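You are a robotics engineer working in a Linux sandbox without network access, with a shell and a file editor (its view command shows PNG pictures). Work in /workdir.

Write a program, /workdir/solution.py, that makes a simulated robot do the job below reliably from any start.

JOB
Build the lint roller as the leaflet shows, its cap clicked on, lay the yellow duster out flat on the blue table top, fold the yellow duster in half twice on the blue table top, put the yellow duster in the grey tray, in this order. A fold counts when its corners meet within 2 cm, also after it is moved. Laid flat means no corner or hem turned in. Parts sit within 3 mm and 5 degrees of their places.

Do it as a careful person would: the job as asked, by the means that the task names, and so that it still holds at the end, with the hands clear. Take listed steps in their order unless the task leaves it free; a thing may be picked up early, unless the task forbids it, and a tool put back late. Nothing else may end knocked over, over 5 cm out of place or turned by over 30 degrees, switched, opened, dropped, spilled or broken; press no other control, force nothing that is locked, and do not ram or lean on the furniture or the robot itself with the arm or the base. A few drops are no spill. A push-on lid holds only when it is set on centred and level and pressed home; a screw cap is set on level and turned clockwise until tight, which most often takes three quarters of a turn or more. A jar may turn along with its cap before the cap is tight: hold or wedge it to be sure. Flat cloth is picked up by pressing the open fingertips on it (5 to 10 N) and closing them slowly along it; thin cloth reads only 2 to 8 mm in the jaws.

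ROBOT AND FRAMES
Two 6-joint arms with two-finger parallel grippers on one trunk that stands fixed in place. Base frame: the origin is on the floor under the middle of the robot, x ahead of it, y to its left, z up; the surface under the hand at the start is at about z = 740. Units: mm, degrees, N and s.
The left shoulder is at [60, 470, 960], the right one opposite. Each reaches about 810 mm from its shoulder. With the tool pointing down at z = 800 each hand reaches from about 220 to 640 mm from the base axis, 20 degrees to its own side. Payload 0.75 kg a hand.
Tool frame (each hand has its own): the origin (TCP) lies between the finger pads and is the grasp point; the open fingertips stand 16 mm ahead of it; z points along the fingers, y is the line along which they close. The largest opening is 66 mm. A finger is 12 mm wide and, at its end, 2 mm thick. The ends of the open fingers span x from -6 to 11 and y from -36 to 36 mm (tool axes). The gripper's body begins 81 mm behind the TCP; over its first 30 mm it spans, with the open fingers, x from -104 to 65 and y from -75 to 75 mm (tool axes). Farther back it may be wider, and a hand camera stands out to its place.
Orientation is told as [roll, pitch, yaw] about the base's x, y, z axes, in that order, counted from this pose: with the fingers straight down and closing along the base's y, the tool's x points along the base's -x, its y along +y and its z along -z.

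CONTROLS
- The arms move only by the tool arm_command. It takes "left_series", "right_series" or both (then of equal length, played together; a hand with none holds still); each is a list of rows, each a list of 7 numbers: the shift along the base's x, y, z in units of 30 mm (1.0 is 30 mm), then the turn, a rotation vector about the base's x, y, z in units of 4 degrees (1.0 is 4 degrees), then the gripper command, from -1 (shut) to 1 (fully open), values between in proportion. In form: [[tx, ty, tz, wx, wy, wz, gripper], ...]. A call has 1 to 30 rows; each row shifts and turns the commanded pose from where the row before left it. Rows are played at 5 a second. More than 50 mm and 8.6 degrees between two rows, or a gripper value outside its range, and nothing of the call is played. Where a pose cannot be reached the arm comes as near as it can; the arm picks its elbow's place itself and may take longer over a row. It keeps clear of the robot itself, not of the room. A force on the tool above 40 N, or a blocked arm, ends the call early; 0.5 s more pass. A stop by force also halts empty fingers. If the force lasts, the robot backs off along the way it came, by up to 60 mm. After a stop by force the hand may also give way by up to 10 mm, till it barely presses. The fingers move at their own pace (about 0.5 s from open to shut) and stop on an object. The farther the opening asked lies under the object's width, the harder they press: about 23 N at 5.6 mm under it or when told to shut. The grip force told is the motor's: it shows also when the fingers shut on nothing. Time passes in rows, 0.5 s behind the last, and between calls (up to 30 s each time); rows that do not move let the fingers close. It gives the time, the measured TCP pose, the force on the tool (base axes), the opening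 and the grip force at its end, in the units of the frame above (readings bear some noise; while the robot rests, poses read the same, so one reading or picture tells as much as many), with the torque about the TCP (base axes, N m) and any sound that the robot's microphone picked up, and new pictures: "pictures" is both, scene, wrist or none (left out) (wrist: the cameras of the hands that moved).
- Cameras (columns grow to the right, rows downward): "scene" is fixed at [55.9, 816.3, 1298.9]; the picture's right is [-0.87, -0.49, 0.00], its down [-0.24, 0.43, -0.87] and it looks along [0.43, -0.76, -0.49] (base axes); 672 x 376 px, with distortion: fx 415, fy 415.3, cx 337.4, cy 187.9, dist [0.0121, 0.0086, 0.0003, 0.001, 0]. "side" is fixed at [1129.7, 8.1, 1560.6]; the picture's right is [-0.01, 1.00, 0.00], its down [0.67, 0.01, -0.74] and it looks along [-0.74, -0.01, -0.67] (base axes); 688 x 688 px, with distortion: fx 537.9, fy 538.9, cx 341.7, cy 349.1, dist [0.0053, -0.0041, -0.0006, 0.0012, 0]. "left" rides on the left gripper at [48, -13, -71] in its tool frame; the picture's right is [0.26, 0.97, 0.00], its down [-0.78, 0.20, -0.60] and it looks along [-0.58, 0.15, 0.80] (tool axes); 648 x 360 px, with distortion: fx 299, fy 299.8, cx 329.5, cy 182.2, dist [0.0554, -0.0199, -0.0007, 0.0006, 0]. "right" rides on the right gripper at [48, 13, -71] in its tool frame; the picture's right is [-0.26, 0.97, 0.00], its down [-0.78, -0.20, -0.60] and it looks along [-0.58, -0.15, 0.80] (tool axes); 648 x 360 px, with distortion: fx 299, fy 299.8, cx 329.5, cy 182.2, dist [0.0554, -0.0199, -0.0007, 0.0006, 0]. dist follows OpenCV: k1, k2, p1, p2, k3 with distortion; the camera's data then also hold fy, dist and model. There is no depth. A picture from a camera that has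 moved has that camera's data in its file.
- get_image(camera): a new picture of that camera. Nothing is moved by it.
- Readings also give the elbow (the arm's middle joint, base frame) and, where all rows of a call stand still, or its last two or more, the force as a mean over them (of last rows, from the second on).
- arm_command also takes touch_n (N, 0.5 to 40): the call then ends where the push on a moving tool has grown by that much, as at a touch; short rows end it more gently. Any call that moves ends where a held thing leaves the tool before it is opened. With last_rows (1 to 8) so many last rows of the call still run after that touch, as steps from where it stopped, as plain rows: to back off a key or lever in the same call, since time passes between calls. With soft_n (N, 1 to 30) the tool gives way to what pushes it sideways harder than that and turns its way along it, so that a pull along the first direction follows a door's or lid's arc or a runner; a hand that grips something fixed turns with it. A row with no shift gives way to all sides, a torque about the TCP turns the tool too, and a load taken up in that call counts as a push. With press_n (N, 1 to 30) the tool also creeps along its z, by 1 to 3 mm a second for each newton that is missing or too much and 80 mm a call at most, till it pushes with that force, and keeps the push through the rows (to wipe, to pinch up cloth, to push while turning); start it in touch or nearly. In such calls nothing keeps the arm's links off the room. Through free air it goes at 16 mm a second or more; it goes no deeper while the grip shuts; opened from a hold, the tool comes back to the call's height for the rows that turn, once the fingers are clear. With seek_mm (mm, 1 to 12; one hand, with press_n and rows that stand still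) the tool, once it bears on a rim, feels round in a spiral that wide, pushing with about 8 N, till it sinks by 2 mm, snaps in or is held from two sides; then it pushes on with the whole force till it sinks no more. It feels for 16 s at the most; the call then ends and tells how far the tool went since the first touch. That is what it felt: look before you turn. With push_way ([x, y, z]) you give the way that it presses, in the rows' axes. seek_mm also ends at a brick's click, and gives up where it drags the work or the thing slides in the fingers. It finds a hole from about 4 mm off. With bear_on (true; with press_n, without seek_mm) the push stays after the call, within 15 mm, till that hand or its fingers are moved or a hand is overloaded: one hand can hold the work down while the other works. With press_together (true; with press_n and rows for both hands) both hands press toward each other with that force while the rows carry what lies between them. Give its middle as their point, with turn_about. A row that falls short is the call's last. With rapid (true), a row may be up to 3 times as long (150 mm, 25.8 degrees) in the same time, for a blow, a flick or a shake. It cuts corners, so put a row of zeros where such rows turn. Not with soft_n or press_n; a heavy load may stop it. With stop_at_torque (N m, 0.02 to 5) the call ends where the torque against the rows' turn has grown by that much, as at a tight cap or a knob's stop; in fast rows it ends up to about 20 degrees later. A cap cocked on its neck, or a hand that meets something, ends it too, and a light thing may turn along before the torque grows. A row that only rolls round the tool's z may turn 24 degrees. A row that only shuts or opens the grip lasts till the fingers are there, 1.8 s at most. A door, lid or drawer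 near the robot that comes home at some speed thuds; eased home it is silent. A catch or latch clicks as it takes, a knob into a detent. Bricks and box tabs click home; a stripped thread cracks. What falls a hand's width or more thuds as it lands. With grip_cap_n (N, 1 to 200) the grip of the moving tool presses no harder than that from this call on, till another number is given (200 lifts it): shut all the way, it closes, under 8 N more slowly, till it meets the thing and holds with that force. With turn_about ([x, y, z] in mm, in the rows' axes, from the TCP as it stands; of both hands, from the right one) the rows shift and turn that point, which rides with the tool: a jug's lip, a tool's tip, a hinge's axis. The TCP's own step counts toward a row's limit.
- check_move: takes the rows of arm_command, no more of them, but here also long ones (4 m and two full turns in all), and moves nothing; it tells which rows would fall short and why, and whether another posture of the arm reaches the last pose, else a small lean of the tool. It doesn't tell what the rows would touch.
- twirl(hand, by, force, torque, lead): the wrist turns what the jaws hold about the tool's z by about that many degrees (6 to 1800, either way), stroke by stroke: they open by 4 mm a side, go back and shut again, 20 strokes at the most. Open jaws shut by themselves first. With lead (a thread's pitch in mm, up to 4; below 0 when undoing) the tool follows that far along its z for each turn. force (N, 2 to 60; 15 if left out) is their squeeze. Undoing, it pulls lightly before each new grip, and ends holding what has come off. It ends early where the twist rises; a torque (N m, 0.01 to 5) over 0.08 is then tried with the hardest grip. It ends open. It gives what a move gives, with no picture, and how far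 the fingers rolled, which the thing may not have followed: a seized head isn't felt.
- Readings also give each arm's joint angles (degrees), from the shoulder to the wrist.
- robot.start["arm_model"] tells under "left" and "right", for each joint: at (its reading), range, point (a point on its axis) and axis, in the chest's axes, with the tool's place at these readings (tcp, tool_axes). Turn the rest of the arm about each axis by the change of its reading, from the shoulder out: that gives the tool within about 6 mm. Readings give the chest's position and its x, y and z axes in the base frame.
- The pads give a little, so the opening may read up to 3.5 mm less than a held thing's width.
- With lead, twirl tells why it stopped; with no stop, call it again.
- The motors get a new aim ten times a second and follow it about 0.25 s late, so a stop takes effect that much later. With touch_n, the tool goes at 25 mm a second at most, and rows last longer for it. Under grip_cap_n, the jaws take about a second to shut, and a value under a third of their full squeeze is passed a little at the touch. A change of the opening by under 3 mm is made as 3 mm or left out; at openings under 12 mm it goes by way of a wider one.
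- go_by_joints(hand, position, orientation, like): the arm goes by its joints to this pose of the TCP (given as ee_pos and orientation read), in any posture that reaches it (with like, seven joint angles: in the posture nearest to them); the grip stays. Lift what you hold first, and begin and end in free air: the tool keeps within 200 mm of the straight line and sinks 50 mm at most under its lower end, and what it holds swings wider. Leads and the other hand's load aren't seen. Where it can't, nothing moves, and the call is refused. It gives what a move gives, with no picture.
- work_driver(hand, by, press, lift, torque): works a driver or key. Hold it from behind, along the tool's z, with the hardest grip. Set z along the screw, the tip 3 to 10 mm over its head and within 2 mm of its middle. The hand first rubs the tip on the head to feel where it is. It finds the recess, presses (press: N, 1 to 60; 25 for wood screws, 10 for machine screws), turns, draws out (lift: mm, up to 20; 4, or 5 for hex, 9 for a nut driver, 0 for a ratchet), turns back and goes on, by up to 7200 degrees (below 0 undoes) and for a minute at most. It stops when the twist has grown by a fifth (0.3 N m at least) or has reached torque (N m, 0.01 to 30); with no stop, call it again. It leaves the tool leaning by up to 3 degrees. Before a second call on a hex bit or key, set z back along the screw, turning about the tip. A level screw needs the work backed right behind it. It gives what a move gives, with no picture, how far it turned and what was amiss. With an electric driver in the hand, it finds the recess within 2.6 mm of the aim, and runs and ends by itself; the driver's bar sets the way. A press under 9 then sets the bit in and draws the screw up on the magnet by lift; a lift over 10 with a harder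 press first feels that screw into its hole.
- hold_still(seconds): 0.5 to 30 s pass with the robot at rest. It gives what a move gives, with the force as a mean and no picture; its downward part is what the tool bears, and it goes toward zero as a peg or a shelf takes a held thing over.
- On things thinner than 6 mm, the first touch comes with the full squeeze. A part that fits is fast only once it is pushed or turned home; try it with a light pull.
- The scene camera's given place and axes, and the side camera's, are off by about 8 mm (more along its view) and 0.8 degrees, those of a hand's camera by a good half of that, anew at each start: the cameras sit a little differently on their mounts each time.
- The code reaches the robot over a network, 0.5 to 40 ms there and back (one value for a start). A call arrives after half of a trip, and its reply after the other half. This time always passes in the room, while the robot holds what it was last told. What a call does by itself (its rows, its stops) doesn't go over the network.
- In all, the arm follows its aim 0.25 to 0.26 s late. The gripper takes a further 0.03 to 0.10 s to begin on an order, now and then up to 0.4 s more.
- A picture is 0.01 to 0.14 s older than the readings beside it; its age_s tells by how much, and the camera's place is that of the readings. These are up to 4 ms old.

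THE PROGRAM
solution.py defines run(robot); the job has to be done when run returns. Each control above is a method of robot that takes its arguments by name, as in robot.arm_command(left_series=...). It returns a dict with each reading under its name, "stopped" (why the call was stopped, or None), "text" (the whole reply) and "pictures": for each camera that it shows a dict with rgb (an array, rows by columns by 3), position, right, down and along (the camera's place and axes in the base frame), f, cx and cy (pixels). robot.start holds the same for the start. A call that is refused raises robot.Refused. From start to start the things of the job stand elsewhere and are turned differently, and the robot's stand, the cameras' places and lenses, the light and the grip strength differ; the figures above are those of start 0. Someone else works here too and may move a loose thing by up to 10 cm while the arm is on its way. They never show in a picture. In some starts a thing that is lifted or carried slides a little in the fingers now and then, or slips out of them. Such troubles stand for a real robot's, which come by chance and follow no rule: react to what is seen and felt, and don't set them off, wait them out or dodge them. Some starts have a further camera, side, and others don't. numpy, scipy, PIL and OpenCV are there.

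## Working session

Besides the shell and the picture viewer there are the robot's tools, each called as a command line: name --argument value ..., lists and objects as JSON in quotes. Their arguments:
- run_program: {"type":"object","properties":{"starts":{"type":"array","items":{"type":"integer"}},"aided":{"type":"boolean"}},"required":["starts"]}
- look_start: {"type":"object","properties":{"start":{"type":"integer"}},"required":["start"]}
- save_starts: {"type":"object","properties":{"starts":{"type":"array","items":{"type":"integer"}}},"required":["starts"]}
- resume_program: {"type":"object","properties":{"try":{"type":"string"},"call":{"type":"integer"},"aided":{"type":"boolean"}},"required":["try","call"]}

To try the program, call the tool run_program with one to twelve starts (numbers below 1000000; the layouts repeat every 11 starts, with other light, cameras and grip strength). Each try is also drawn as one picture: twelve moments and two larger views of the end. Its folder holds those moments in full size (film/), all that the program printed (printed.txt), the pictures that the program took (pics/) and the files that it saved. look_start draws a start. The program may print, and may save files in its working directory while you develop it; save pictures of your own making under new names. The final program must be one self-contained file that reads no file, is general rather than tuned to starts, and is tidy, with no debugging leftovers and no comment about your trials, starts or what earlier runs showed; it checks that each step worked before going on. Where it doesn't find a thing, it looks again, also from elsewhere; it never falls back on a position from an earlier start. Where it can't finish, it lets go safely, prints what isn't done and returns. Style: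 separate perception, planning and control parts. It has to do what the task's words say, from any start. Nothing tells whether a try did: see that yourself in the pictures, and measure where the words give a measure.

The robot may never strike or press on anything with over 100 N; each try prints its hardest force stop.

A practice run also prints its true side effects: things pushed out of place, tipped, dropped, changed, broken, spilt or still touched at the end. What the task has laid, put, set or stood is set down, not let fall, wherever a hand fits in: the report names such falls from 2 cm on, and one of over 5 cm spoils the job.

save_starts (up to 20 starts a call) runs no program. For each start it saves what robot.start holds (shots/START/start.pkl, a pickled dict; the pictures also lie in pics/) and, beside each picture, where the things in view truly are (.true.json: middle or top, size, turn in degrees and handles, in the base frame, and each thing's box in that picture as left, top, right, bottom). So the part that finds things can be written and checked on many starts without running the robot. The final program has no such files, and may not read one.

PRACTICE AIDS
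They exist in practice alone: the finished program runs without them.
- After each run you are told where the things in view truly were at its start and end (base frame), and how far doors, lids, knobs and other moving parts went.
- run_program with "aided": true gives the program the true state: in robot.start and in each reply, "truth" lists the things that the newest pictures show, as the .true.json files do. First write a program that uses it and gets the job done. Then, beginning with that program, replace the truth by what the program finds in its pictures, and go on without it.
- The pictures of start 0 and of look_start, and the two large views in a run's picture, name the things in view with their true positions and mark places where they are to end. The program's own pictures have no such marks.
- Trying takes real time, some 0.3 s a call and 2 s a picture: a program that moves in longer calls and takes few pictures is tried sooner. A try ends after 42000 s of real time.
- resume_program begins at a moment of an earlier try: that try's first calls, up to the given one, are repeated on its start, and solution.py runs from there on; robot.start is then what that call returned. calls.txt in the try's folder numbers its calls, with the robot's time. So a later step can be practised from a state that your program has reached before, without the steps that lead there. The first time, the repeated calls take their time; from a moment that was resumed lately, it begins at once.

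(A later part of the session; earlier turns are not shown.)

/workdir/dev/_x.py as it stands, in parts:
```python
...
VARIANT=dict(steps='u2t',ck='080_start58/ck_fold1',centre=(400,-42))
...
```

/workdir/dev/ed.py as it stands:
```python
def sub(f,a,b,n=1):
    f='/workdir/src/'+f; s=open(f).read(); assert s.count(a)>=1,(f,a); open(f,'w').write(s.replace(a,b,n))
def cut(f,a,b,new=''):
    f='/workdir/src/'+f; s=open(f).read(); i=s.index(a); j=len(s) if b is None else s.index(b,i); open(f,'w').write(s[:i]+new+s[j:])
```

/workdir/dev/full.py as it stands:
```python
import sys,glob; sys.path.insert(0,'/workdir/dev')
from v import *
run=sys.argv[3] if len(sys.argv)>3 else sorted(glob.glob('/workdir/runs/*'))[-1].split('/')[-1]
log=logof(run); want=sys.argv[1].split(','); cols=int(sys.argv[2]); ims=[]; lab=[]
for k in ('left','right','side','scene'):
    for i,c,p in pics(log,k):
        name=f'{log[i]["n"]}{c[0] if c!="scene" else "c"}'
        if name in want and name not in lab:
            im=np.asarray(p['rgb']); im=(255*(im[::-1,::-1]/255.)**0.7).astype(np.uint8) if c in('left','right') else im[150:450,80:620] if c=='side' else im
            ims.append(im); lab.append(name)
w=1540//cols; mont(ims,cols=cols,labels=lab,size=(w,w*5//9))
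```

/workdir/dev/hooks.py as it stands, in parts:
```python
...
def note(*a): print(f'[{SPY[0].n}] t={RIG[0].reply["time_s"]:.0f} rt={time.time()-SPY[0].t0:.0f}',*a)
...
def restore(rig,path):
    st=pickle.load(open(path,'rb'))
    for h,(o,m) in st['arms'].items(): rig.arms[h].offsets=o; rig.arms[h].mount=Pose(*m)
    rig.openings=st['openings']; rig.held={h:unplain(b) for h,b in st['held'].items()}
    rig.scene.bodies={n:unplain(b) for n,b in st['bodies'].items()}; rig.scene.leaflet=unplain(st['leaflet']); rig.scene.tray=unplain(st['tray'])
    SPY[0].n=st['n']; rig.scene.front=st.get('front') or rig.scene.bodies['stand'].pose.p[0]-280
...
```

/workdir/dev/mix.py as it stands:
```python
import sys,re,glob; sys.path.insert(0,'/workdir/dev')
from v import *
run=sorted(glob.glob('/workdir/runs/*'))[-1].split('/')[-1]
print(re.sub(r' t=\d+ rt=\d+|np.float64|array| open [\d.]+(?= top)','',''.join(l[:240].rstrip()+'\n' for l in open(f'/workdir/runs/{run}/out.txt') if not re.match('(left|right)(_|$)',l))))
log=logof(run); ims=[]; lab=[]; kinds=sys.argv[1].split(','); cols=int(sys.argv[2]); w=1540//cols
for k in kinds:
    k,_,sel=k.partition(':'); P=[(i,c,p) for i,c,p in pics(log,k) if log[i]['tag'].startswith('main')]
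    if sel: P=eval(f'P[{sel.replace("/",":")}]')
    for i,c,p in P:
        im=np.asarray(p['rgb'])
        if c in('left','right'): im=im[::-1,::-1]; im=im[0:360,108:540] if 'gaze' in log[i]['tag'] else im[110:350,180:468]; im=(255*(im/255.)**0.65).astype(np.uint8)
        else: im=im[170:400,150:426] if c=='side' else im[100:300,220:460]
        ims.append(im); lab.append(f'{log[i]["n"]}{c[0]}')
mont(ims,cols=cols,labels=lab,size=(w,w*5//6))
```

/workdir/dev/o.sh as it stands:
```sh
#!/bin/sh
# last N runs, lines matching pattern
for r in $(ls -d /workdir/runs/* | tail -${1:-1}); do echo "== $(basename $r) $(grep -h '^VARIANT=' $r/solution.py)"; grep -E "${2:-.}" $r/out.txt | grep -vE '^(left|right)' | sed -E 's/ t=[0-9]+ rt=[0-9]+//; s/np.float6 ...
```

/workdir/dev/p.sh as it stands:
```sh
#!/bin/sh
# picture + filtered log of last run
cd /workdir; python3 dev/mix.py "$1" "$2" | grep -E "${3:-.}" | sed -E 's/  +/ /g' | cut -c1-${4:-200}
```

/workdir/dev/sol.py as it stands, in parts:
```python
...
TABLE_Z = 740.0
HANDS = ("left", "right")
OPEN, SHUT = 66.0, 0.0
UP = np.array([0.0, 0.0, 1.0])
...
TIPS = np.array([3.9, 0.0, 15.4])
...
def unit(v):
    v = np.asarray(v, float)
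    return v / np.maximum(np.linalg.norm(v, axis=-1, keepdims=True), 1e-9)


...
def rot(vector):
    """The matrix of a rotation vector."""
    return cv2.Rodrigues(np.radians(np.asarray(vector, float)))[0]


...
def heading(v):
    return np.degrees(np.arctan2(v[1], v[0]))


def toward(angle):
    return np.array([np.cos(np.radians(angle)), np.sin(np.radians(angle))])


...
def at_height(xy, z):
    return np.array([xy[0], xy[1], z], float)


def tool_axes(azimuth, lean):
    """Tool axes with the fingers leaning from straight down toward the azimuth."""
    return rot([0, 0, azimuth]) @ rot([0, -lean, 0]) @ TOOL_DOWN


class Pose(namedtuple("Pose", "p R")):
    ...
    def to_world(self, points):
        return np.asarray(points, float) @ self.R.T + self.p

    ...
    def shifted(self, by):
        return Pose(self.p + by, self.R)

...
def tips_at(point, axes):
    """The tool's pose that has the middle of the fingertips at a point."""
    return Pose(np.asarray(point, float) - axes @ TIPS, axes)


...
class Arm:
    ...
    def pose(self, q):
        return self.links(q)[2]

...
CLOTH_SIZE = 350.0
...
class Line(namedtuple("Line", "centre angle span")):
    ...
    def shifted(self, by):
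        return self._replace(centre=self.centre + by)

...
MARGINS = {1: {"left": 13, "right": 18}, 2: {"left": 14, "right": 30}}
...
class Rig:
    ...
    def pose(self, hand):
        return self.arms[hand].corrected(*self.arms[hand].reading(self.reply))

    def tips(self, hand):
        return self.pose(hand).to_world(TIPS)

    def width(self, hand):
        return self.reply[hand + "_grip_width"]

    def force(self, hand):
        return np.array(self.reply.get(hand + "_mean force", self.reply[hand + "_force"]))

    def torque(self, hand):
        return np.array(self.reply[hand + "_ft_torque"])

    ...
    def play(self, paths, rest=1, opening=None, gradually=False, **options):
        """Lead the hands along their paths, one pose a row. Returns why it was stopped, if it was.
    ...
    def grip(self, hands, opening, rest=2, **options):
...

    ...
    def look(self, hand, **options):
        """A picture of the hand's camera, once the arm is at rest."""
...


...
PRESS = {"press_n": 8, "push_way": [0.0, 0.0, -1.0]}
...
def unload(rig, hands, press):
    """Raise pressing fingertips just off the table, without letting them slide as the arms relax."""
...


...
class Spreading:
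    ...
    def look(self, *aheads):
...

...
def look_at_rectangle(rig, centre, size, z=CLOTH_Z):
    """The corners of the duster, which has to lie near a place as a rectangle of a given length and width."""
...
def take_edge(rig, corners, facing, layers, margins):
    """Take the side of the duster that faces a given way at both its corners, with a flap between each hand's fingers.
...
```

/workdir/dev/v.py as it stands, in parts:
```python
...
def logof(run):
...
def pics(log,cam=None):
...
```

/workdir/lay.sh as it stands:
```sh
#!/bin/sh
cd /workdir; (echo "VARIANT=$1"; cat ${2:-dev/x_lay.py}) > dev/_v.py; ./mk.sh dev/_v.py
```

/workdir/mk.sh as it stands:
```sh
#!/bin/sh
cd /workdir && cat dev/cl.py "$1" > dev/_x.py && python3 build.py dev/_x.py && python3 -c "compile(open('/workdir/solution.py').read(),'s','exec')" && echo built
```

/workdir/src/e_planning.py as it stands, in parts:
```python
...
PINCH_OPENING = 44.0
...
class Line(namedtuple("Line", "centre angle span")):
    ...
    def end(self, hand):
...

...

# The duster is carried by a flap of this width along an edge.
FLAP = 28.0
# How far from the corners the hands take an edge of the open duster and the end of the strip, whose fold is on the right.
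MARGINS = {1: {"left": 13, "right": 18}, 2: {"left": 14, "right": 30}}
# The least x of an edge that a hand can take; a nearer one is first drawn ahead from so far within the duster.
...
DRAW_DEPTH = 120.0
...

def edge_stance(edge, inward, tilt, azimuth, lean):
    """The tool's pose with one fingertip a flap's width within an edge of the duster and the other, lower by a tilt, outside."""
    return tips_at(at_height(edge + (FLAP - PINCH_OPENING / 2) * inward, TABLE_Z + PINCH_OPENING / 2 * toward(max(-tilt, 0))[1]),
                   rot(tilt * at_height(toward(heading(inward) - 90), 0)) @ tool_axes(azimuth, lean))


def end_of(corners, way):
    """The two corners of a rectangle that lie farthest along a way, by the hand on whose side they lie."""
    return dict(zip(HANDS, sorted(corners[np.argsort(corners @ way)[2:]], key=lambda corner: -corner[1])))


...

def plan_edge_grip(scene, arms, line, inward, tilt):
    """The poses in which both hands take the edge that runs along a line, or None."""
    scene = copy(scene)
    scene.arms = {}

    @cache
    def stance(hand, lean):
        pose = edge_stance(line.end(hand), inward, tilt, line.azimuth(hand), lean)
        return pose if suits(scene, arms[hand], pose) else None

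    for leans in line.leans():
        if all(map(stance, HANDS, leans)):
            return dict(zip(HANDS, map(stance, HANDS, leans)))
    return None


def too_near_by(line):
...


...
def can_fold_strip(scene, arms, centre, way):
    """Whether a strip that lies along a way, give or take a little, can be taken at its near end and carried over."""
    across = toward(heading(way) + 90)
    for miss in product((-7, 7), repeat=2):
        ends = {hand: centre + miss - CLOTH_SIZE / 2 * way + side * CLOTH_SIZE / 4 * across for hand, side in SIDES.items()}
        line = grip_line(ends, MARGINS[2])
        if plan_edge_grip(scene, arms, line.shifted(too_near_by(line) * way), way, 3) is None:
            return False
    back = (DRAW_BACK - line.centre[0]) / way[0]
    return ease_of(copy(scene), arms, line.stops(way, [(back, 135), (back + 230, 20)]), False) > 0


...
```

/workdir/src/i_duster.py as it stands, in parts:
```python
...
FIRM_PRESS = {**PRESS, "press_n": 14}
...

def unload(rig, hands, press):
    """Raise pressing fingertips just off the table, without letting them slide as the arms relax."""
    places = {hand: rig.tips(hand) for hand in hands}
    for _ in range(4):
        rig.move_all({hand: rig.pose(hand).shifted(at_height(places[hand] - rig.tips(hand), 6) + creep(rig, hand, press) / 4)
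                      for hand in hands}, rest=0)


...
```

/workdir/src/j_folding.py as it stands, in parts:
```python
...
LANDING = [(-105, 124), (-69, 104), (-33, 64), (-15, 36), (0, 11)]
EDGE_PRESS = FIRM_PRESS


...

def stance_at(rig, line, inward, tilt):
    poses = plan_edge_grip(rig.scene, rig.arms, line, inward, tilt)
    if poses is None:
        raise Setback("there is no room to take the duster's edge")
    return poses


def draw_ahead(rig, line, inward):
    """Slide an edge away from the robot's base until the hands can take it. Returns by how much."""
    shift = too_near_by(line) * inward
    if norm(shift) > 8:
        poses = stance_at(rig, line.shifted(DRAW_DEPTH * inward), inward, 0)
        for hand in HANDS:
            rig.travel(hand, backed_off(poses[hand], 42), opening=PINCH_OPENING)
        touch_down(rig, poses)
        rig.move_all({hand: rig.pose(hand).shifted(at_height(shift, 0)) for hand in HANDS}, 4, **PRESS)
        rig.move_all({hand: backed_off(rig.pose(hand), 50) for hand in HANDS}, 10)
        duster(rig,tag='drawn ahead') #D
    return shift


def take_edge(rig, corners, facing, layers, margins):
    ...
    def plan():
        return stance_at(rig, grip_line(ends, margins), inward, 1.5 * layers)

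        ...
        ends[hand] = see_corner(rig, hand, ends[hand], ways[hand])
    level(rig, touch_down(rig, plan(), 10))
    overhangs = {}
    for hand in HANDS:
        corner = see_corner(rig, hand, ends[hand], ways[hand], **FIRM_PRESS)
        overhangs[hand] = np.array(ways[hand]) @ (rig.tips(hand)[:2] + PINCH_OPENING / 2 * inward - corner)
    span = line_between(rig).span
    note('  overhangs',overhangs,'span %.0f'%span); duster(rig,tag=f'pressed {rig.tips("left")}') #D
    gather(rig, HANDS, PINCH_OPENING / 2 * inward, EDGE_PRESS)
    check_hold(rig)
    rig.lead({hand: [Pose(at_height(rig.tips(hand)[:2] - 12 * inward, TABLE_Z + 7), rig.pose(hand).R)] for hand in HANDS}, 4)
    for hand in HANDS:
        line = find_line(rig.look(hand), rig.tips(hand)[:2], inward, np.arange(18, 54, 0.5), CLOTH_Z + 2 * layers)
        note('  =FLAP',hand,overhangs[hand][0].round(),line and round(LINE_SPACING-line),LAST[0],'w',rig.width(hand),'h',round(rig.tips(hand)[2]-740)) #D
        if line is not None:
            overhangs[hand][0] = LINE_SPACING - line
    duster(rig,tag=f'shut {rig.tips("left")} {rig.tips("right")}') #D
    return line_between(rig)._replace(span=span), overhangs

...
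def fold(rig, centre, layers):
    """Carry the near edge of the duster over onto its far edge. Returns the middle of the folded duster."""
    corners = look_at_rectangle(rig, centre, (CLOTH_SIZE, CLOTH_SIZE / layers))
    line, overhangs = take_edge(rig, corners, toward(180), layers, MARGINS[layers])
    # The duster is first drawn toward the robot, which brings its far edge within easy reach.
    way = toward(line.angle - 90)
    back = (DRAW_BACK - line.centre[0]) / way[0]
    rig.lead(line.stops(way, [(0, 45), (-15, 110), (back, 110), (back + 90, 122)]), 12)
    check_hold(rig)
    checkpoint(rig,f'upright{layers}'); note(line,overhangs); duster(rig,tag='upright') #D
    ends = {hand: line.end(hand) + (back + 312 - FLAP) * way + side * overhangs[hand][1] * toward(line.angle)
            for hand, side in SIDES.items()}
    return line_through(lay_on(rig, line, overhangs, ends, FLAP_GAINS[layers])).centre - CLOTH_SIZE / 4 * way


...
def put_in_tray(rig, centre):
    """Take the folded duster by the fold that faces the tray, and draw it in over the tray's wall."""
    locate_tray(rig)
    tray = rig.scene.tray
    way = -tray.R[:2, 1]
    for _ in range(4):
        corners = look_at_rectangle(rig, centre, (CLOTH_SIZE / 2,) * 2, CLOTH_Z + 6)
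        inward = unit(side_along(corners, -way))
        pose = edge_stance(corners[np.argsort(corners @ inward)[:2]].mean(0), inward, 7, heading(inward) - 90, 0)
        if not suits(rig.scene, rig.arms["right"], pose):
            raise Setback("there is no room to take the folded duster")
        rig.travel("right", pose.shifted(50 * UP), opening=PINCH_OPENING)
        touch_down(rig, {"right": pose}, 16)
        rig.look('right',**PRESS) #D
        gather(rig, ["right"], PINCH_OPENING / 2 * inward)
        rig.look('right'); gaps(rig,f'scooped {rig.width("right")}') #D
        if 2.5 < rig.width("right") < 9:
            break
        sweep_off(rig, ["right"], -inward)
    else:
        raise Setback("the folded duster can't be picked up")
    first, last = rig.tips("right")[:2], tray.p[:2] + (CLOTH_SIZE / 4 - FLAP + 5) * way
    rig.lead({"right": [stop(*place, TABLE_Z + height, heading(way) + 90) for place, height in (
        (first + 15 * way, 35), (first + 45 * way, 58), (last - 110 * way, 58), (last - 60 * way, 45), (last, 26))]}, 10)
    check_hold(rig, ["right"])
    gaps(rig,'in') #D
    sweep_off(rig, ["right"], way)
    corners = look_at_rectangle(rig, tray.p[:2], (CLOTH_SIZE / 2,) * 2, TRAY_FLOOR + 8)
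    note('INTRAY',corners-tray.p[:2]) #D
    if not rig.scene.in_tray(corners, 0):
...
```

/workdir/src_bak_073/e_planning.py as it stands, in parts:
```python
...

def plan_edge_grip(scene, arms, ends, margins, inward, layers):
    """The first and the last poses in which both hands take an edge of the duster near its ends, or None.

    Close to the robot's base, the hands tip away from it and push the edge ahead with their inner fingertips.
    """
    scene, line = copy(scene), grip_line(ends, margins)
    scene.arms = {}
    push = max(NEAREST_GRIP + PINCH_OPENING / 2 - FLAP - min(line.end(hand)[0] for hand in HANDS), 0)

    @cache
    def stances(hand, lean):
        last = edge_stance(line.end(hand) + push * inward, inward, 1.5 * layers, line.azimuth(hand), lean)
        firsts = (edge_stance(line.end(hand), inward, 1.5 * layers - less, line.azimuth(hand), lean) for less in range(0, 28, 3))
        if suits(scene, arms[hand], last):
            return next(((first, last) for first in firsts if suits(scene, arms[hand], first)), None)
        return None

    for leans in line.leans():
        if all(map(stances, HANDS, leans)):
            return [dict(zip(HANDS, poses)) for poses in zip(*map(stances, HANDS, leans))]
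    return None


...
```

View /workdir/view/m.png

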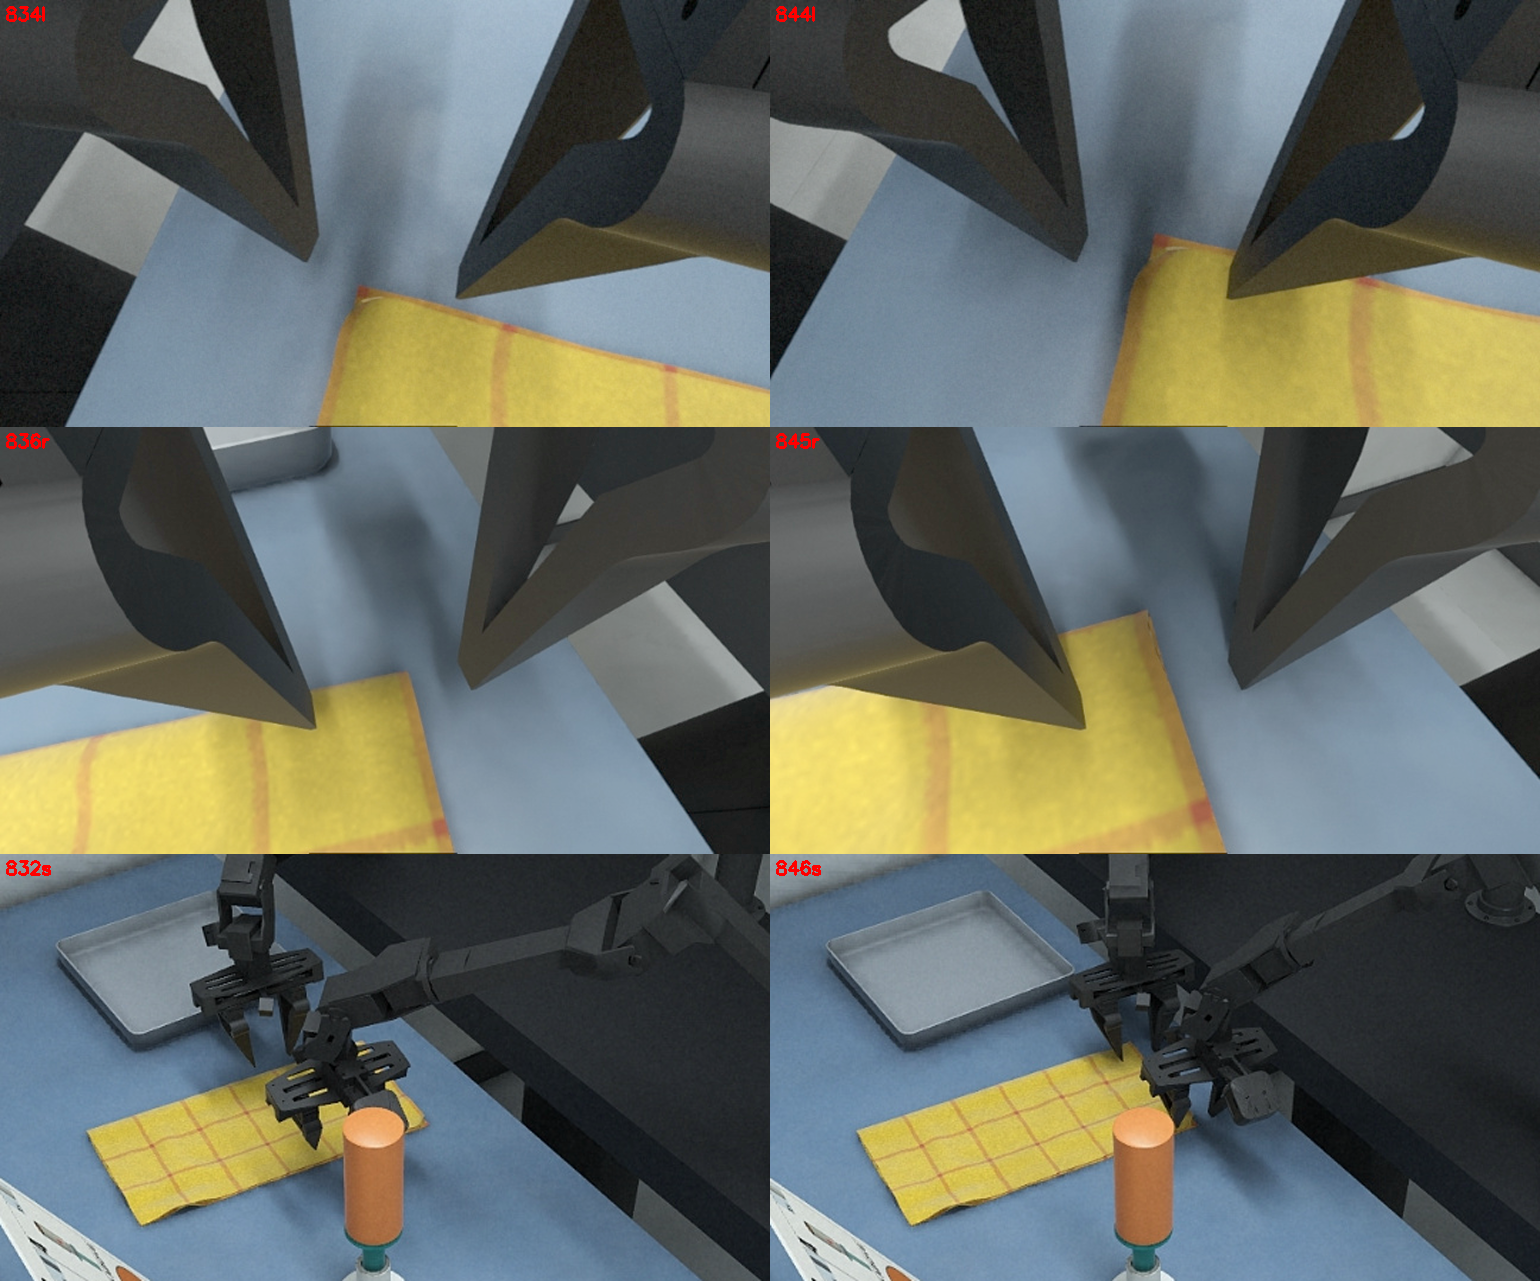

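```bash
cd /workdir; cat dev/x_g1.py; cat > dev/x_g4.py <<'E'
def gather(rig, hands, shift=(0, 0), press=PRESS):
    for part in range(4):
        shares = np.linspace(0, .25, 4)[1:]
        paths = {hand: [rig.pose(hand).shifted(share * at_height(shift, 0)) for share in shares] for hand in hands}
        stopped = rig.play(paths, 0, [33,22,11,SHUT][part], gradually=True, pictures='wrist',**press)
        note('   part',[rig.width(h) for h in hands],[rig.tips(h) for h in hands],[rig.force(h) for h in hands],[round(rig.torque(h) @ unit(np.cross(rig.pose(h).R[:, 1], UP)),2) for h in hands])
    rig.grip(hands, SHUT, 4 if stopped else 2)
    note('  gathered',[rig.width(h) for h in hands],[rig.tips(h) for h in hands])
    unload(rig, hands, press); [rig.look(h) for h in hands]
def main(rig,spy):
    V=dict(ck='082_start58/ck_turned',centre=(400,-55)); V.update(VARIANT); globals().update({k:v for k,v in V.items() if k.isupper()})
    restore(rig,f'/workdir/runs/{V["ck"]}.pkl'); centre=np.array(V['centre'])
    try:
        corners = look_at_rectangle(rig, centre, (CLOTH_SIZE, CLOTH_SIZE / 2))
        line, overhangs = take_edge(rig, corners, toward(180), 2, MARGINS[2])
    except Setback as e: note('SETBACK',e)
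E
./lay.sh "dict()" dev/x_g4.py; grep -n "813 \|812 \|814 " runs/082*/calls.txt
```

```text
def main(rig,spy):
    global FLAP,PINCH_OPENING
    V=dict(ck='036_start58/ck_flat',depth=130,trials=[]); V.update(VARIANT); globals().update({k:v for k,v in V.items() if k.isupper()})
    restore(rig,f'/workdir/runs/{V["ck"]}.pkl'); c=own(rig)
    inward=unit(side_along(c,toward(0))); ends=end_of(c,-inward)
    if V['depth']:
        line=grip_line({h:ends[h]+V['depth']*inward for h in HANDS},dict(left=30,right=30))
        poses={h:plan_stance(rig.scene,rig.arms[h],line.end(h),line.azimuth(h)) for h in HANDS}
        for h in HANDS: rig.travel(h,backed_off(poses[h],42),opening=PINCH_OPENING)
        touch_down(rig,poses); rig.move_all({h:rig.pose(h).shifted(at_height(V.get('push',48)*inward,0)) for h in HANDS},4,**PRESS)
        duster(rig,tag='pushing')
        rig.move_all({h:backed_off(rig.pose(h),50) for h in HANDS},10); duster(rig,tag='pushed'); checkpoint(rig,'pushed')
    for T in V['trials']:
        T=dict(dict(flap=28,margin=20,open=44,press=14,tilt=1.5,level=1,film=0),**T); note('TRIAL',T)
        FLAP,PINCH_OPENING=T['flap'],T['open']; press={**PRESS,'press_n':T['press']}
        c=own(rig); inward=unit(side_along(c,toward(0))); ends=end_of(c,-inward)
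        ways={h:(inward,unit(line_through(ends).centre-ends[h])) for h in HANDS}
        def plan():
            line=grip_line(ends,dict(left=T['margin'],right=T['margin']))
            return {h:edge_stance(line.end(h),inward,T['tilt'],line.azimuth(h),0) for h in HANDS}
        try:
            if min(p.to_world(TIPS)[0] for p in plan().values())<258: note('too near',ends); break
            for h in HANDS:
                rig.travel(h,backed_off(plan()[h],42),opening=PINCH_OPENING); ends[h]=see_corner(rig,h,ends[h],ways[h])
            places=touch_down(rig,plan(),10)
            if T['level']: level(rig,places)
            over={h:np.array(ways[h])@(rig.tips(h)[:2]+PINCH_OPENING/2*inward-see_corner(rig,h,ends[h],ways[h],**press)) for h in HANDS}
        except Setback as e: note('SETBACK',e); break
        if T['film']:
            for k in (0.75,0.5,0.3,0.15):
                rig.move_all({h:rig.pose(h).shifted(at_height((rig.width(h)-k*PINCH_OPENING)/2*inward,0)) for h in HANDS},1.8,rest=1,opening=k*PINCH_OPENING,gradually=True,pictures='wrist',**press)
            gather(rig,HANDS,rig.width('left')/2*inward,press)
        else: gather(rig,HANDS,PINCH_OPENING/2*inward,press)
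        [rig.look(h) for h in HANDS]; c=duster(rig)
        note('RESULT',[(h,over[h].round(1).tolist(),rig.width(h),(c[norm(c-rig.tips(h)).argmin()]-rig.tips(h)).round().tolist()) for h in HANDS],rig.tips('left'),rig.tips('right'))
        rig.grip(HANDS,14,3,gradually=True)
        rig.move_all({h:rig.pose(h).shifted(at_height(-max(min(40,rig.tips(h)[0]-250),0)*inward,-2)) for h in HANDS},4)
        rig.move_all({h:rig.pose(h).shifted(50*UP) for h in HANDS},10); duster(rig,tag='restored')
built
812:812 1221.6 s arm_command
813:813 1227.7 s arm_command
814:814 1227.8 s get_image
```

resume_program --try "082_start58" --call 813 --aided true

```text
start 58: the program ran to its end; ended at 1299 s after 57 calls; force stops 0; side effects: lr duster is still touched; picture: runs/083_start58/film.png
truly, at the start (base frame, mm): roller drum middle [322.0, 168.0, 784.0], turned -48.0 degrees; bearing ring middle [306.0, 338.0, 746.0], turned -147.0 degrees; fresh lint roll middle [402.0, 222.0, 790.0], turned 15.0 degrees; roller cover middle [610.0, 371.0, 802.0], turned -35.0 degrees; roller end cap middle [212.0, 192.0, 749.0], turned 137.0 degrees; yellow duster middle [517.0, -117.0, 762.0], its own corners [[605.0, -31.0, 768.0], [506.0, -91.0, 741.0], [398.0, -151.0, 741.0], [585.0, -128.0, 768.0]], 20% lying open; blue table top top [560.0, -45.0, 740.0], turned -90.0 degrees; tray top [390.0, -390.0, 744.0], turned -90.0 degrees; lint roller handle middle [490.0, 225.0, 849.0], turned -90.0 degrees
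truly, at the end (base frame, mm): roller cover middle [488.0, 224.0, 903.0], turned 15.0 degrees; yellow duster middle [442.0, -56.0, 743.0], its own corners [[296.0, 35.0, 742.0], [625.0, 9.0, 743.0], [623.0, 11.0, 743.0], [294.0, 10.0, 754.0]], 48% lying open; blue table top top [560.0, -45.0, 740.0], turned -90.0 degrees; tray top [390.0, -390.0, 744.0], turned -90.0 degrees; lint roller handle middle [489.0, 225.0, 849.0], turned -90.0 degrees; grey tray middle [390.0, -390.0, 755.0], turned -90.0 degrees
```

```bash
cd /workdir; dev/o.sh 1 'part|overh|gath|SET|FLAP|shut' 260;  python3 - <<'E'
import sys; sys.path.insert(0,'dev')
from v import *
log=logof('083_start58')
for k in ('left','right','side'): print(k,[log[i]['n'] for i,c,p in pics(log,k)])
E
dev/p.sh left:1/7,right:4/10 6 'xxx'
```

```text
== 083_start58 VARIANT=dict()
  overhangs {'left': ([29.6, 13.2]), 'right': ([27.2, 30.6])} span 129
   part [33.3, 33.7] [([294.6,  24.9, 743.7]), ([ 275.9, -104.2,  742.5])] [([-3. ,  3.3, 19.9]), ([-5., -1., 22.])] [(-0.39), (0.24)]
   part [22.4, 22.1] [([297. ,  25. , 743.7]), ([ 280.8, -105.9,  742.5])] [([-2.8,  3. , 16.8]), ([-4.1, -0.1, 18.3])] [(-0.26), (0.15)]
  [857] main/take_edge/gather/play stop: stopped in row 3 (left hand): the held thing left the tool; the commanded pose is now the measured one | sound: None
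   part [13.5, 10.2] [([297.2,  22.2, 744.7]), ([ 285.4, -105.5,  743.9])] [([ 1.9, -5. ,  0.4]), ([3., 3., 1.])] [(0.04), (-0.04)]
   part [8.2, 5.6] [([302.3,  14.4, 744.7]), ([291.1, -97.6, 743.3])] [([-4.8,  6. , 15.1]), ([-5.4, -5.5, 19.8])] [(-0.02), (-0.04)]
  gathered [8.2, 5.6] [([302.6,  14.1, 744.8]), ([291.1, -97.5, 743.3])]
  =FLAP left 30.0 24 0.11 w 2.6 h 7
  =FLAP right 27.0 25 0.124 w 2.0 h 7
shut [292.5  16.1 746.5] [278.2 -96.7 747.3] [[296, 35, 742], [625, 9, 743], [623, 11, 743], [294, 10, 754]] open 0.48 top 759.0 
left [831, 852, 855, 856, 857, 858, 864, 867]
right [814, 816, 818, 833, 853, 855, 856, 857, 858, 865, 868]
side []
```

View /workdir/view/m.png

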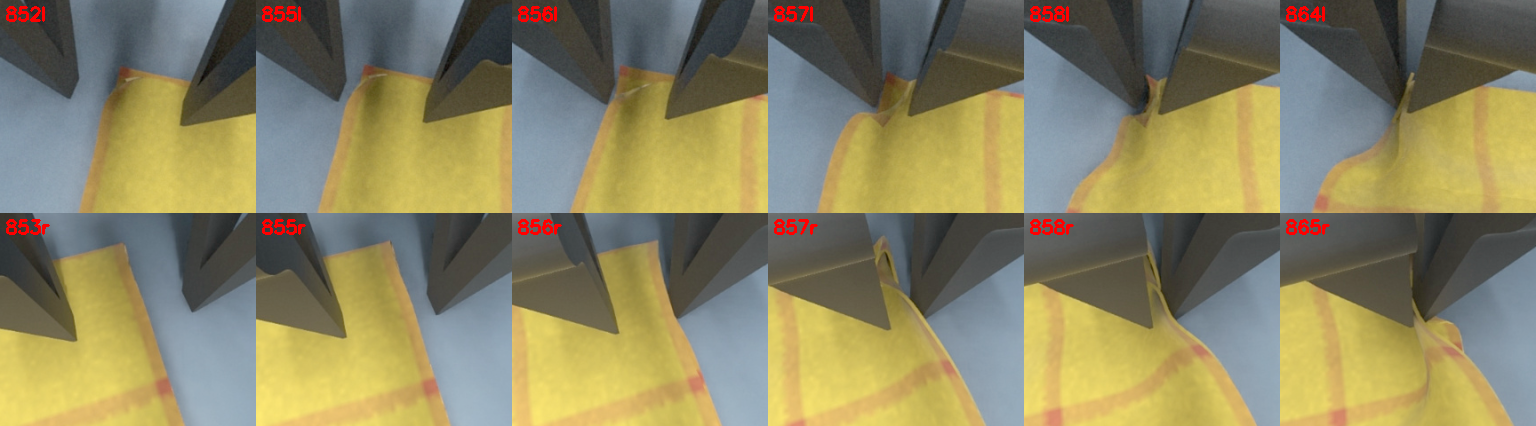

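```bash
cd /workdir; grep -h "held thing left" runs/0[4-8]*/out.txt | sed -E 's/^ *\[[0-9]+\] //; s/ stop:.*//' | awk -F/ '{print $(NF-2)"/"$(NF-1)"/"$NF}' | sort | uniq -c | sort -rn | head; grep -h "^\[.*pinch " runs/0[4-6]*/out.txt | wc -l; grep -n "def pinch" -A14 src_bak_049/i_*.py; grep -h "pinch " runs/0[4-6]*/out.txt | sed -E 's/.* w //' | sort -n | uniq -c | awk '{printf "%s:%s ",$2,$1}'
```

```text
      7 main/grip/play
      3 main/play/main/play
      2 main/move_all/play
      1 take_edge/gather/play
      1 pinch_middle/gather/play
      1 gather/move_all/play
0
104:def pinch(rig, hand, pose):
105-    """Pinch up a pleat of cloth. Returns whether the fingers hold it."""
106-    rig.travel(hand, pose.shifted(45 * UP), opening=PINCH_OPENING)
107-    touch_down(rig, {hand: pose})
108-    a=rig.pose(hand); f=rig.force(hand)[2] #D
109-    gather(rig, [hand])
110-    rig.shift(hand, 28 * UP, pace=8)
111-    note('pinch',hand,pose.to_world(TIPS)[:2],'az',round(wrap(heading(pose.R[:,1])-90)),'lean',round(lean_of(pose)),a.p-pose.p,'F',f,'w',rig.width(hand)) #D
112-    return holds_cloth(rig, hand)
113-
114-
115-def take_tip(rig, hand, tip, way, azimuths=None):
116-    """Look closely at a tip of the duster that points a given way, and pinch it."""
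117-    arm = rig.arms[hand]
118-    outward = arm.outward(tip)
```

```bash
cd /workdir; python3 - <<'E'
import sys; sys.path.insert(0,'dev')
from ed import *
sub('e_planning.py','''# The duster is carried by a flap of this width along an edge.
FLAP = 28.0
''','''# The duster is carried by a flap along an edge: its width for one layer, for two and for four.
FLAPS = {1: 28.0, 2: 31.0, 4: 34.0}
''')
sub('e_planning.py','2: {"left": 14, "right": 30}}','2: {"left": 17, "right": 30}}')
sub('e_planning.py','''def edge_stance(edge, inward, tilt, azimuth, lean):
    """The tool's pose with one fingertip a flap's width within an edge of the duster and the other, lower by a tilt, outside."""
    return tips_at(at_height(edge + (FLAP - PINCH_OPENING / 2) * inward, TABLE_Z + PINCH_OPENING / 2 * toward(max(-tilt, 0))[1]),
                   rot(tilt * at_height(toward(heading(inward) - 90), 0)) @ tool_axes(azimuth, lean))
''','''def edge_stance(edge, inward, layers, azimuth, lean):
    """The tool's pose with one fingertip a flap's width within an edge of the duster and the other on the table outside."""
    return tips_at(at_height(edge + (FLAPS[layers] - PINCH_OPENING / 2) * inward, TABLE_Z),
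                   rot(1.5 * layers * at_height(toward(heading(inward) - 90), 0)) @ tool_axes(azimuth, lean))
''')
sub('e_planning.py','def plan_edge_grip(scene, arms, line, inward, tilt):','def plan_edge_grip(scene, arms, line, inward, layers):')
sub('e_planning.py','edge_stance(line.end(hand), inward, tilt, line','edge_stance(line.end(hand), inward, layers, line')
sub('e_planning.py','too_near_by(line) * way), way, 3) is None','too_near_by(line) * way), way, 2) is None')
sub('j_folding.py','def stance_at(rig, line, inward, tilt):\n    poses = plan_edge_grip(rig.scene, rig.arms, line, inward, tilt)','def stance_at(rig, line, inward, layers):\n    poses = plan_edge_grip(rig.scene, rig.arms, line, inward, layers)')
sub('j_folding.py','line.shifted(DRAW_DEPTH * inward), inward, 0)','line.shifted(DRAW_DEPTH * inward), inward, 1)')
sub('j_folding.py','inward, 1.5 * layers)','inward, layers)')
sub('j_folding.py','(back + 312 - FLAP)','(back + 312 - FLAPS[layers])')
sub('j_folding.py','.mean(0), inward, 7, heading','.mean(0), inward, 4, heading')
sub('j_folding.py','CLOTH_SIZE / 4 - FLAP + 5','CLOTH_SIZE / 4 - FLAPS[4] + 5')
E
./lay.sh "dict(steps='2t',ck='082_start58/ck_turned',centre=(400,-55))" dev/x_n1.py
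```

```text
built
```

resume_program --try "082_start58" --call 814 --aided true

```text
start 58: the program ran to its end; ended at 1298 s after 51 calls; force stops 0; side effects: lr duster is still touched; picture: runs/084_start58/film.png
truly, at the start (base frame, mm): roller drum middle [322.0, 168.0, 784.0], turned -48.0 degrees; bearing ring middle [306.0, 338.0, 746.0], turned -147.0 degrees; fresh lint roll middle [402.0, 222.0, 790.0], turned 15.0 degrees; roller cover middle [610.0, 371.0, 802.0], turned -35.0 degrees; roller end cap middle [212.0, 192.0, 749.0], turned 137.0 degrees; yellow duster middle [517.0, -117.0, 762.0], its own corners [[605.0, -31.0, 768.0], [506.0, -91.0, 741.0], [398.0, -151.0, 741.0], [585.0, -128.0, 768.0]], 20% lying open; blue table top top [560.0, -45.0, 740.0], turned -90.0 degrees; tray top [390.0, -390.0, 744.0], turned -90.0 degrees; lint roller handle middle [490.0, 225.0, 849.0], turned -90.0 degrees
truly, at the end (base frame, mm): roller cover middle [488.0, 224.0, 903.0], turned 15.0 degrees; yellow duster middle [336.0, -56.0, 769.0], its own corners [[178.0, -48.0, 763.0], [488.0, 22.0, 742.0], [487.0, 22.0, 744.0], [285.0, 22.0, 875.0]], 35% lying open; blue table top top [560.0, -45.0, 740.0], turned -90.0 degrees; tray top [390.0, -390.0, 744.0], turned -90.0 degrees; lint roller handle middle [489.0, 225.0, 849.0], turned -90.0 degrees; grey tray middle [390.0, -390.0, 755.0], turned -90.0 degrees
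```

```bash
cd /workdir; dev/p.sh left:1/,right:4/,side:3/ 5 'overh|gath|SET|FLAP|shut|upright|level|corner|stop'
```

```text
[832] corner left [293.1 39.1] [286.4 37.2]
[834] corner right [ 274.6 -135.5] [ 267.6 -135.4]
[846] level left -3.8:61:0 -3.0:24:1 -2.1:-27:2 -3.0:35:3 -2.9:19:2 -3.0:27:3 -2.9:11:2
[846] level right 3.4:-64:1 2.2:-19:1 1.7:25:2 2.4:-31:2 2.3:-32:2 2.3:0:2 2.2:-21:2
[847] corner left [286.4 37.2] [287.2 35.2]
[848] corner right [ 267.6 -135.4] [ 270.3 -133.1]
[848] overhangs {'left': ([30.7, 15.9]), 'right': ([29.2, 28.3])} span 125
[851] gathered [2.6, 2.6] [([308.9, 11.9, 744.2]), ([ 295.4, -105.1, 743. ])]
[857] =FLAP left 31.0 26 0.139 w 2.6 h 5
[858] =FLAP right 29.0 25 0.096 w 2.6 h 8
[859] shut [299.8 15.8 745. ] [ 284.3 -103.7 747.7] [[281, 30, 749], [630, 7, 742], [630, 7, 744], [301, 20, 757]] top 766.0
[860] checkpoint upright2
[861] upright [[178, -48, 763], [488, 22, 742], [487, 22, 744], [285, 22, 875]] top 882.0
[863] SETBACK the duster's far corner doesn't show
```

View /workdir/view/m.png

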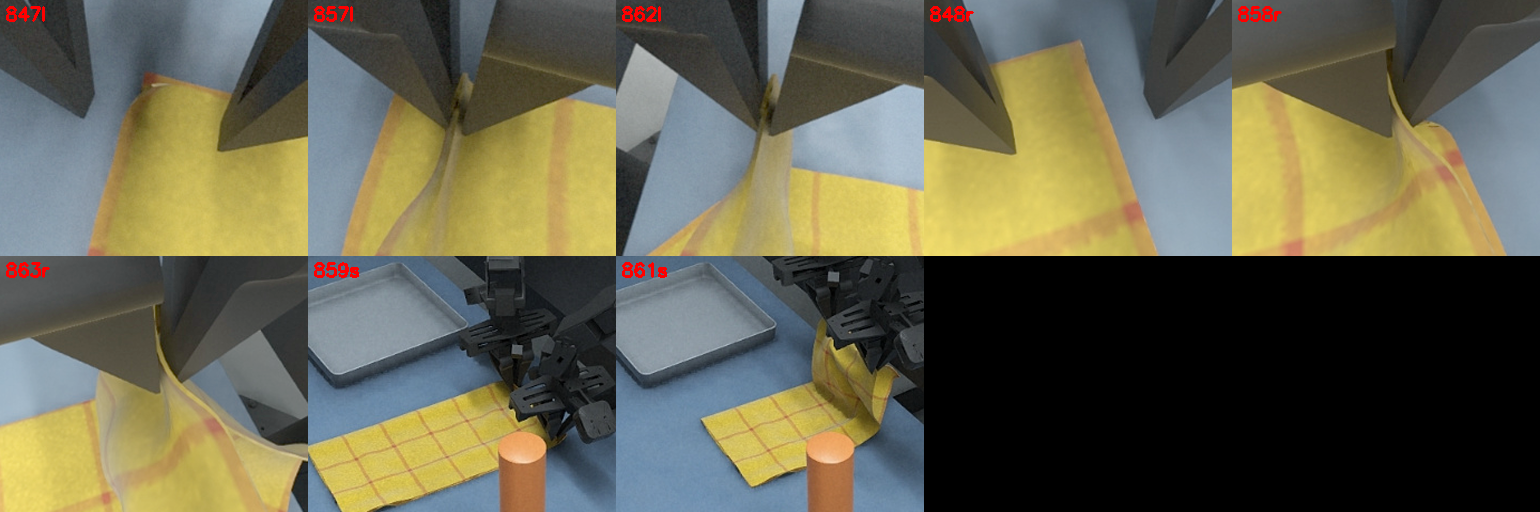

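```bash
cd /workdir; python3 - <<'E'
import sys; sys.path.insert(0,'dev')
from ed import *
sub('e_planning.py','''def edge_stance(edge, inward, layers, azimuth, lean):''','''def step_tilt(layers, inward, opening=PINCH_OPENING):
    """The turn that lets the inner fingertip stand on some layers of cloth while the outer one is on the table."""
    return rot(np.degrees(np.arcsin(LAYER * layers / max(opening, 10 + 2 * layers))) * at_height(toward(heading(inward) - 90), 0))


def edge_stance(edge, inward, layers, azimuth, lean):''')
sub('e_planning.py','''rot(1.5 * layers * at_height(toward(heading(inward) - 90), 0)) @ tool_axes''','''step_tilt(layers, inward) @ tool_axes''')
sub('e_planning.py','''def end_of(corners, way):''','''def scooping(start, inward, layers):
    """The poses on which the outer fingertip slides along the table, as the fingers shut evenly, up to the inner one."""
    axes = step_tilt(layers, inward).T @ start.R
    return [tips_at(start.to_world(TIPS) + at_height((PINCH_OPENING - opening) / 2 * inward, 0),
                    step_tilt(layers, inward, opening - 2) @ axes) for opening in np.linspace(PINCH_OPENING, 0, 19)[1:]]


def end_of(corners, way):''')
sub('e_planning.py','''# The duster is carried by a flap''','''# The thickness of the cloth under a pressing fingertip.
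LAYER = 1.2
# The duster is carried by a flap''')
cut('i_duster.py','def gather(','def unload(','''def gather(rig, paths, press=PRESS):
    """Close the pressing fingertips along the cloth while the hands follow their paths, and take the press off them."""
    stopped = rig.play(paths, 0, SHUT, gradually=True, **press)
    rig.grip(paths, SHUT, 4 if stopped else 2)
    note('  gathered',[rig.width(h) for h in paths],[rig.tips(h) for h in paths]) #D
    unload(rig, paths, press)


''')
sub('i_duster.py','gather(rig, [hand])','gather(rig, {hand: [rig.pose(hand)] * 12})')
sub('j_folding.py','gather(rig, HANDS, PINCH_OPENING / 2 * inward, EDGE_PRESS)','gather(rig, {hand: scooping(rig.pose(hand), inward, layers) for hand in HANDS}, FIRM_PRESS)')
sub('j_folding.py','EDGE_PRESS = FIRM_PRESS\n','')
sub('j_folding.py','TABLE_Z + 7), rig.pose(hand).R)] for hand in HANDS}, 4)','TABLE_Z + 7), plan()[hand].R)] for hand in HANDS}, 4)')
sub('j_folding.py','gather(rig, ["right"], PINCH_OPENING / 2 * inward)','gather(rig, {"right": scooping(rig.pose("right"), inward, 4)})')
E
ls src; ./lay.sh "dict(steps='2t',ck='082_start58/ck_turned',centre=(400,-55))" dev/x_n1.py
```

```text
a_geometry.py
b_vision.py
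c_scene.py
d_cloth.py
e_planning.py
f_control.py
g_survey.py
h_roller.py
i_duster.py
j_folding.py
built
```

resume_program --try "082_start58" --call 814 --aided true

```text
start 58: the program ran to its end; ended at 1302 s after 55 calls; force stops 0; side effects: lr duster is still touched; picture: runs/085_start58/film.png
truly, at the start (base frame, mm): roller drum middle [322.0, 168.0, 784.0], turned -48.0 degrees; bearing ring middle [306.0, 338.0, 746.0], turned -147.0 degrees; fresh lint roll middle [402.0, 222.0, 790.0], turned 15.0 degrees; roller cover middle [610.0, 371.0, 802.0], turned -35.0 degrees; roller end cap middle [212.0, 192.0, 749.0], turned 137.0 degrees; yellow duster middle [517.0, -117.0, 762.0], its own corners [[605.0, -31.0, 768.0], [506.0, -91.0, 741.0], [398.0, -151.0, 741.0], [585.0, -128.0, 768.0]], 20% lying open; blue table top top [560.0, -45.0, 740.0], turned -90.0 degrees; tray top [390.0, -390.0, 744.0], turned -90.0 degrees; lint roller handle middle [490.0, 225.0, 849.0], turned -90.0 degrees
truly, at the end (base frame, mm): roller cover middle [488.0, 224.0, 903.0], turned 15.0 degrees; yellow duster middle [334.0, -35.0, 770.0], its own corners [[277.0, 42.0, 858.0], [478.0, 53.0, 742.0], [477.0, 54.0, 743.0], [277.0, 32.0, 873.0]], 33% lying open; blue table top top [560.0, -45.0, 740.0], turned -90.0 degrees; tray top [390.0, -390.0, 744.0], turned -90.0 degrees; lint roller handle middle [489.0, 225.0, 849.0], turned -90.0 degrees; grey tray middle [390.0, -390.0, 755.0], turned -90.0 degrees
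```

```bash
cd /workdir; dev/p.sh left:1/5,right:4/8,side:3/ 6 'overh|gath|SET|FLAP|shut|upright|level|corner|stop|land|=|GAPS|scoop|INTRAY'
```

```text
[819] GAPS [ 0. 9. 348. 348. 352. 352.]
[831] corner left [293.1 39.4] [286.6 39.5]
[833] corner right [ 274.6 -135.5] [ 266.3 -133.7]
[850] level left -4.4:57:4 -3.9:24:4 -3.3:26:4 -2.9:7:4 -3.2:33:4 -2.8:-6:4 -3.0:17:4 -2.5:-21:3 -2.8:19:2 -2.8:12:2
[850] level right 3.6:-60:0 2.8:-31:0 2.2:-9:0 2.2:-10:0 2.2:-7:0 2.2:-9:0 2.2:-4:0 2.1:-7:0 2.0:7:1 2.0:6:1
[851] corner left [286.6 39.5] [285.2 41.1]
[852] corner right [ 266.3 -133.7] [ 267.9 -132.4]
[852] overhangs {'left': ([31.4, 16.4]), 'right': ([29.9, 28.4])} span 130
[855] gathered [3.3, 2.6] [([296.8, 25. , 743.8]), ([296.5, -98.4, 742.8])]
[861] =FLAP left 31.0 24 0.11 w 2.6 h 8
[862] =FLAP right 30.0 29 0.072 w 2.6 h 11
[863] shut [287.8 27.1 748.1] [287.6 -97.4 750.7] [[291, 39, 746], [620, 24, 742], [619, 25, 743], [289, 29, 761]] top 764.0
[864] checkpoint upright2
[864] Line(centre=([287.7, -35.2]), angle=(89.87914074669338), span=(129.56042249526325)) {'left': ([24.3, 16.4]), 'right': ([29.3, 28.4])}
[865] upright [[277, 43, 858], [478, 53, 742], [477, 54, 743], [276, 32, 873]] top 874.0
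[867] SETBACK the duster's far corner doesn't show
```

View /workdir/view/m.png

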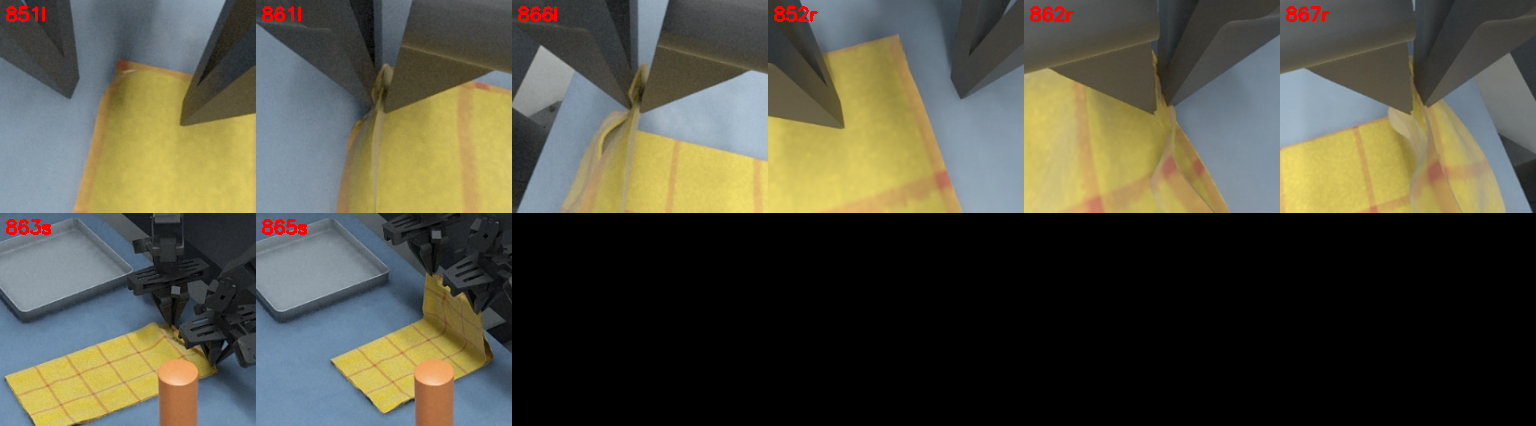

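```bash
cd /workdir; python3 dev/full.py 866l,867r 2
```

```text
(no output)
```

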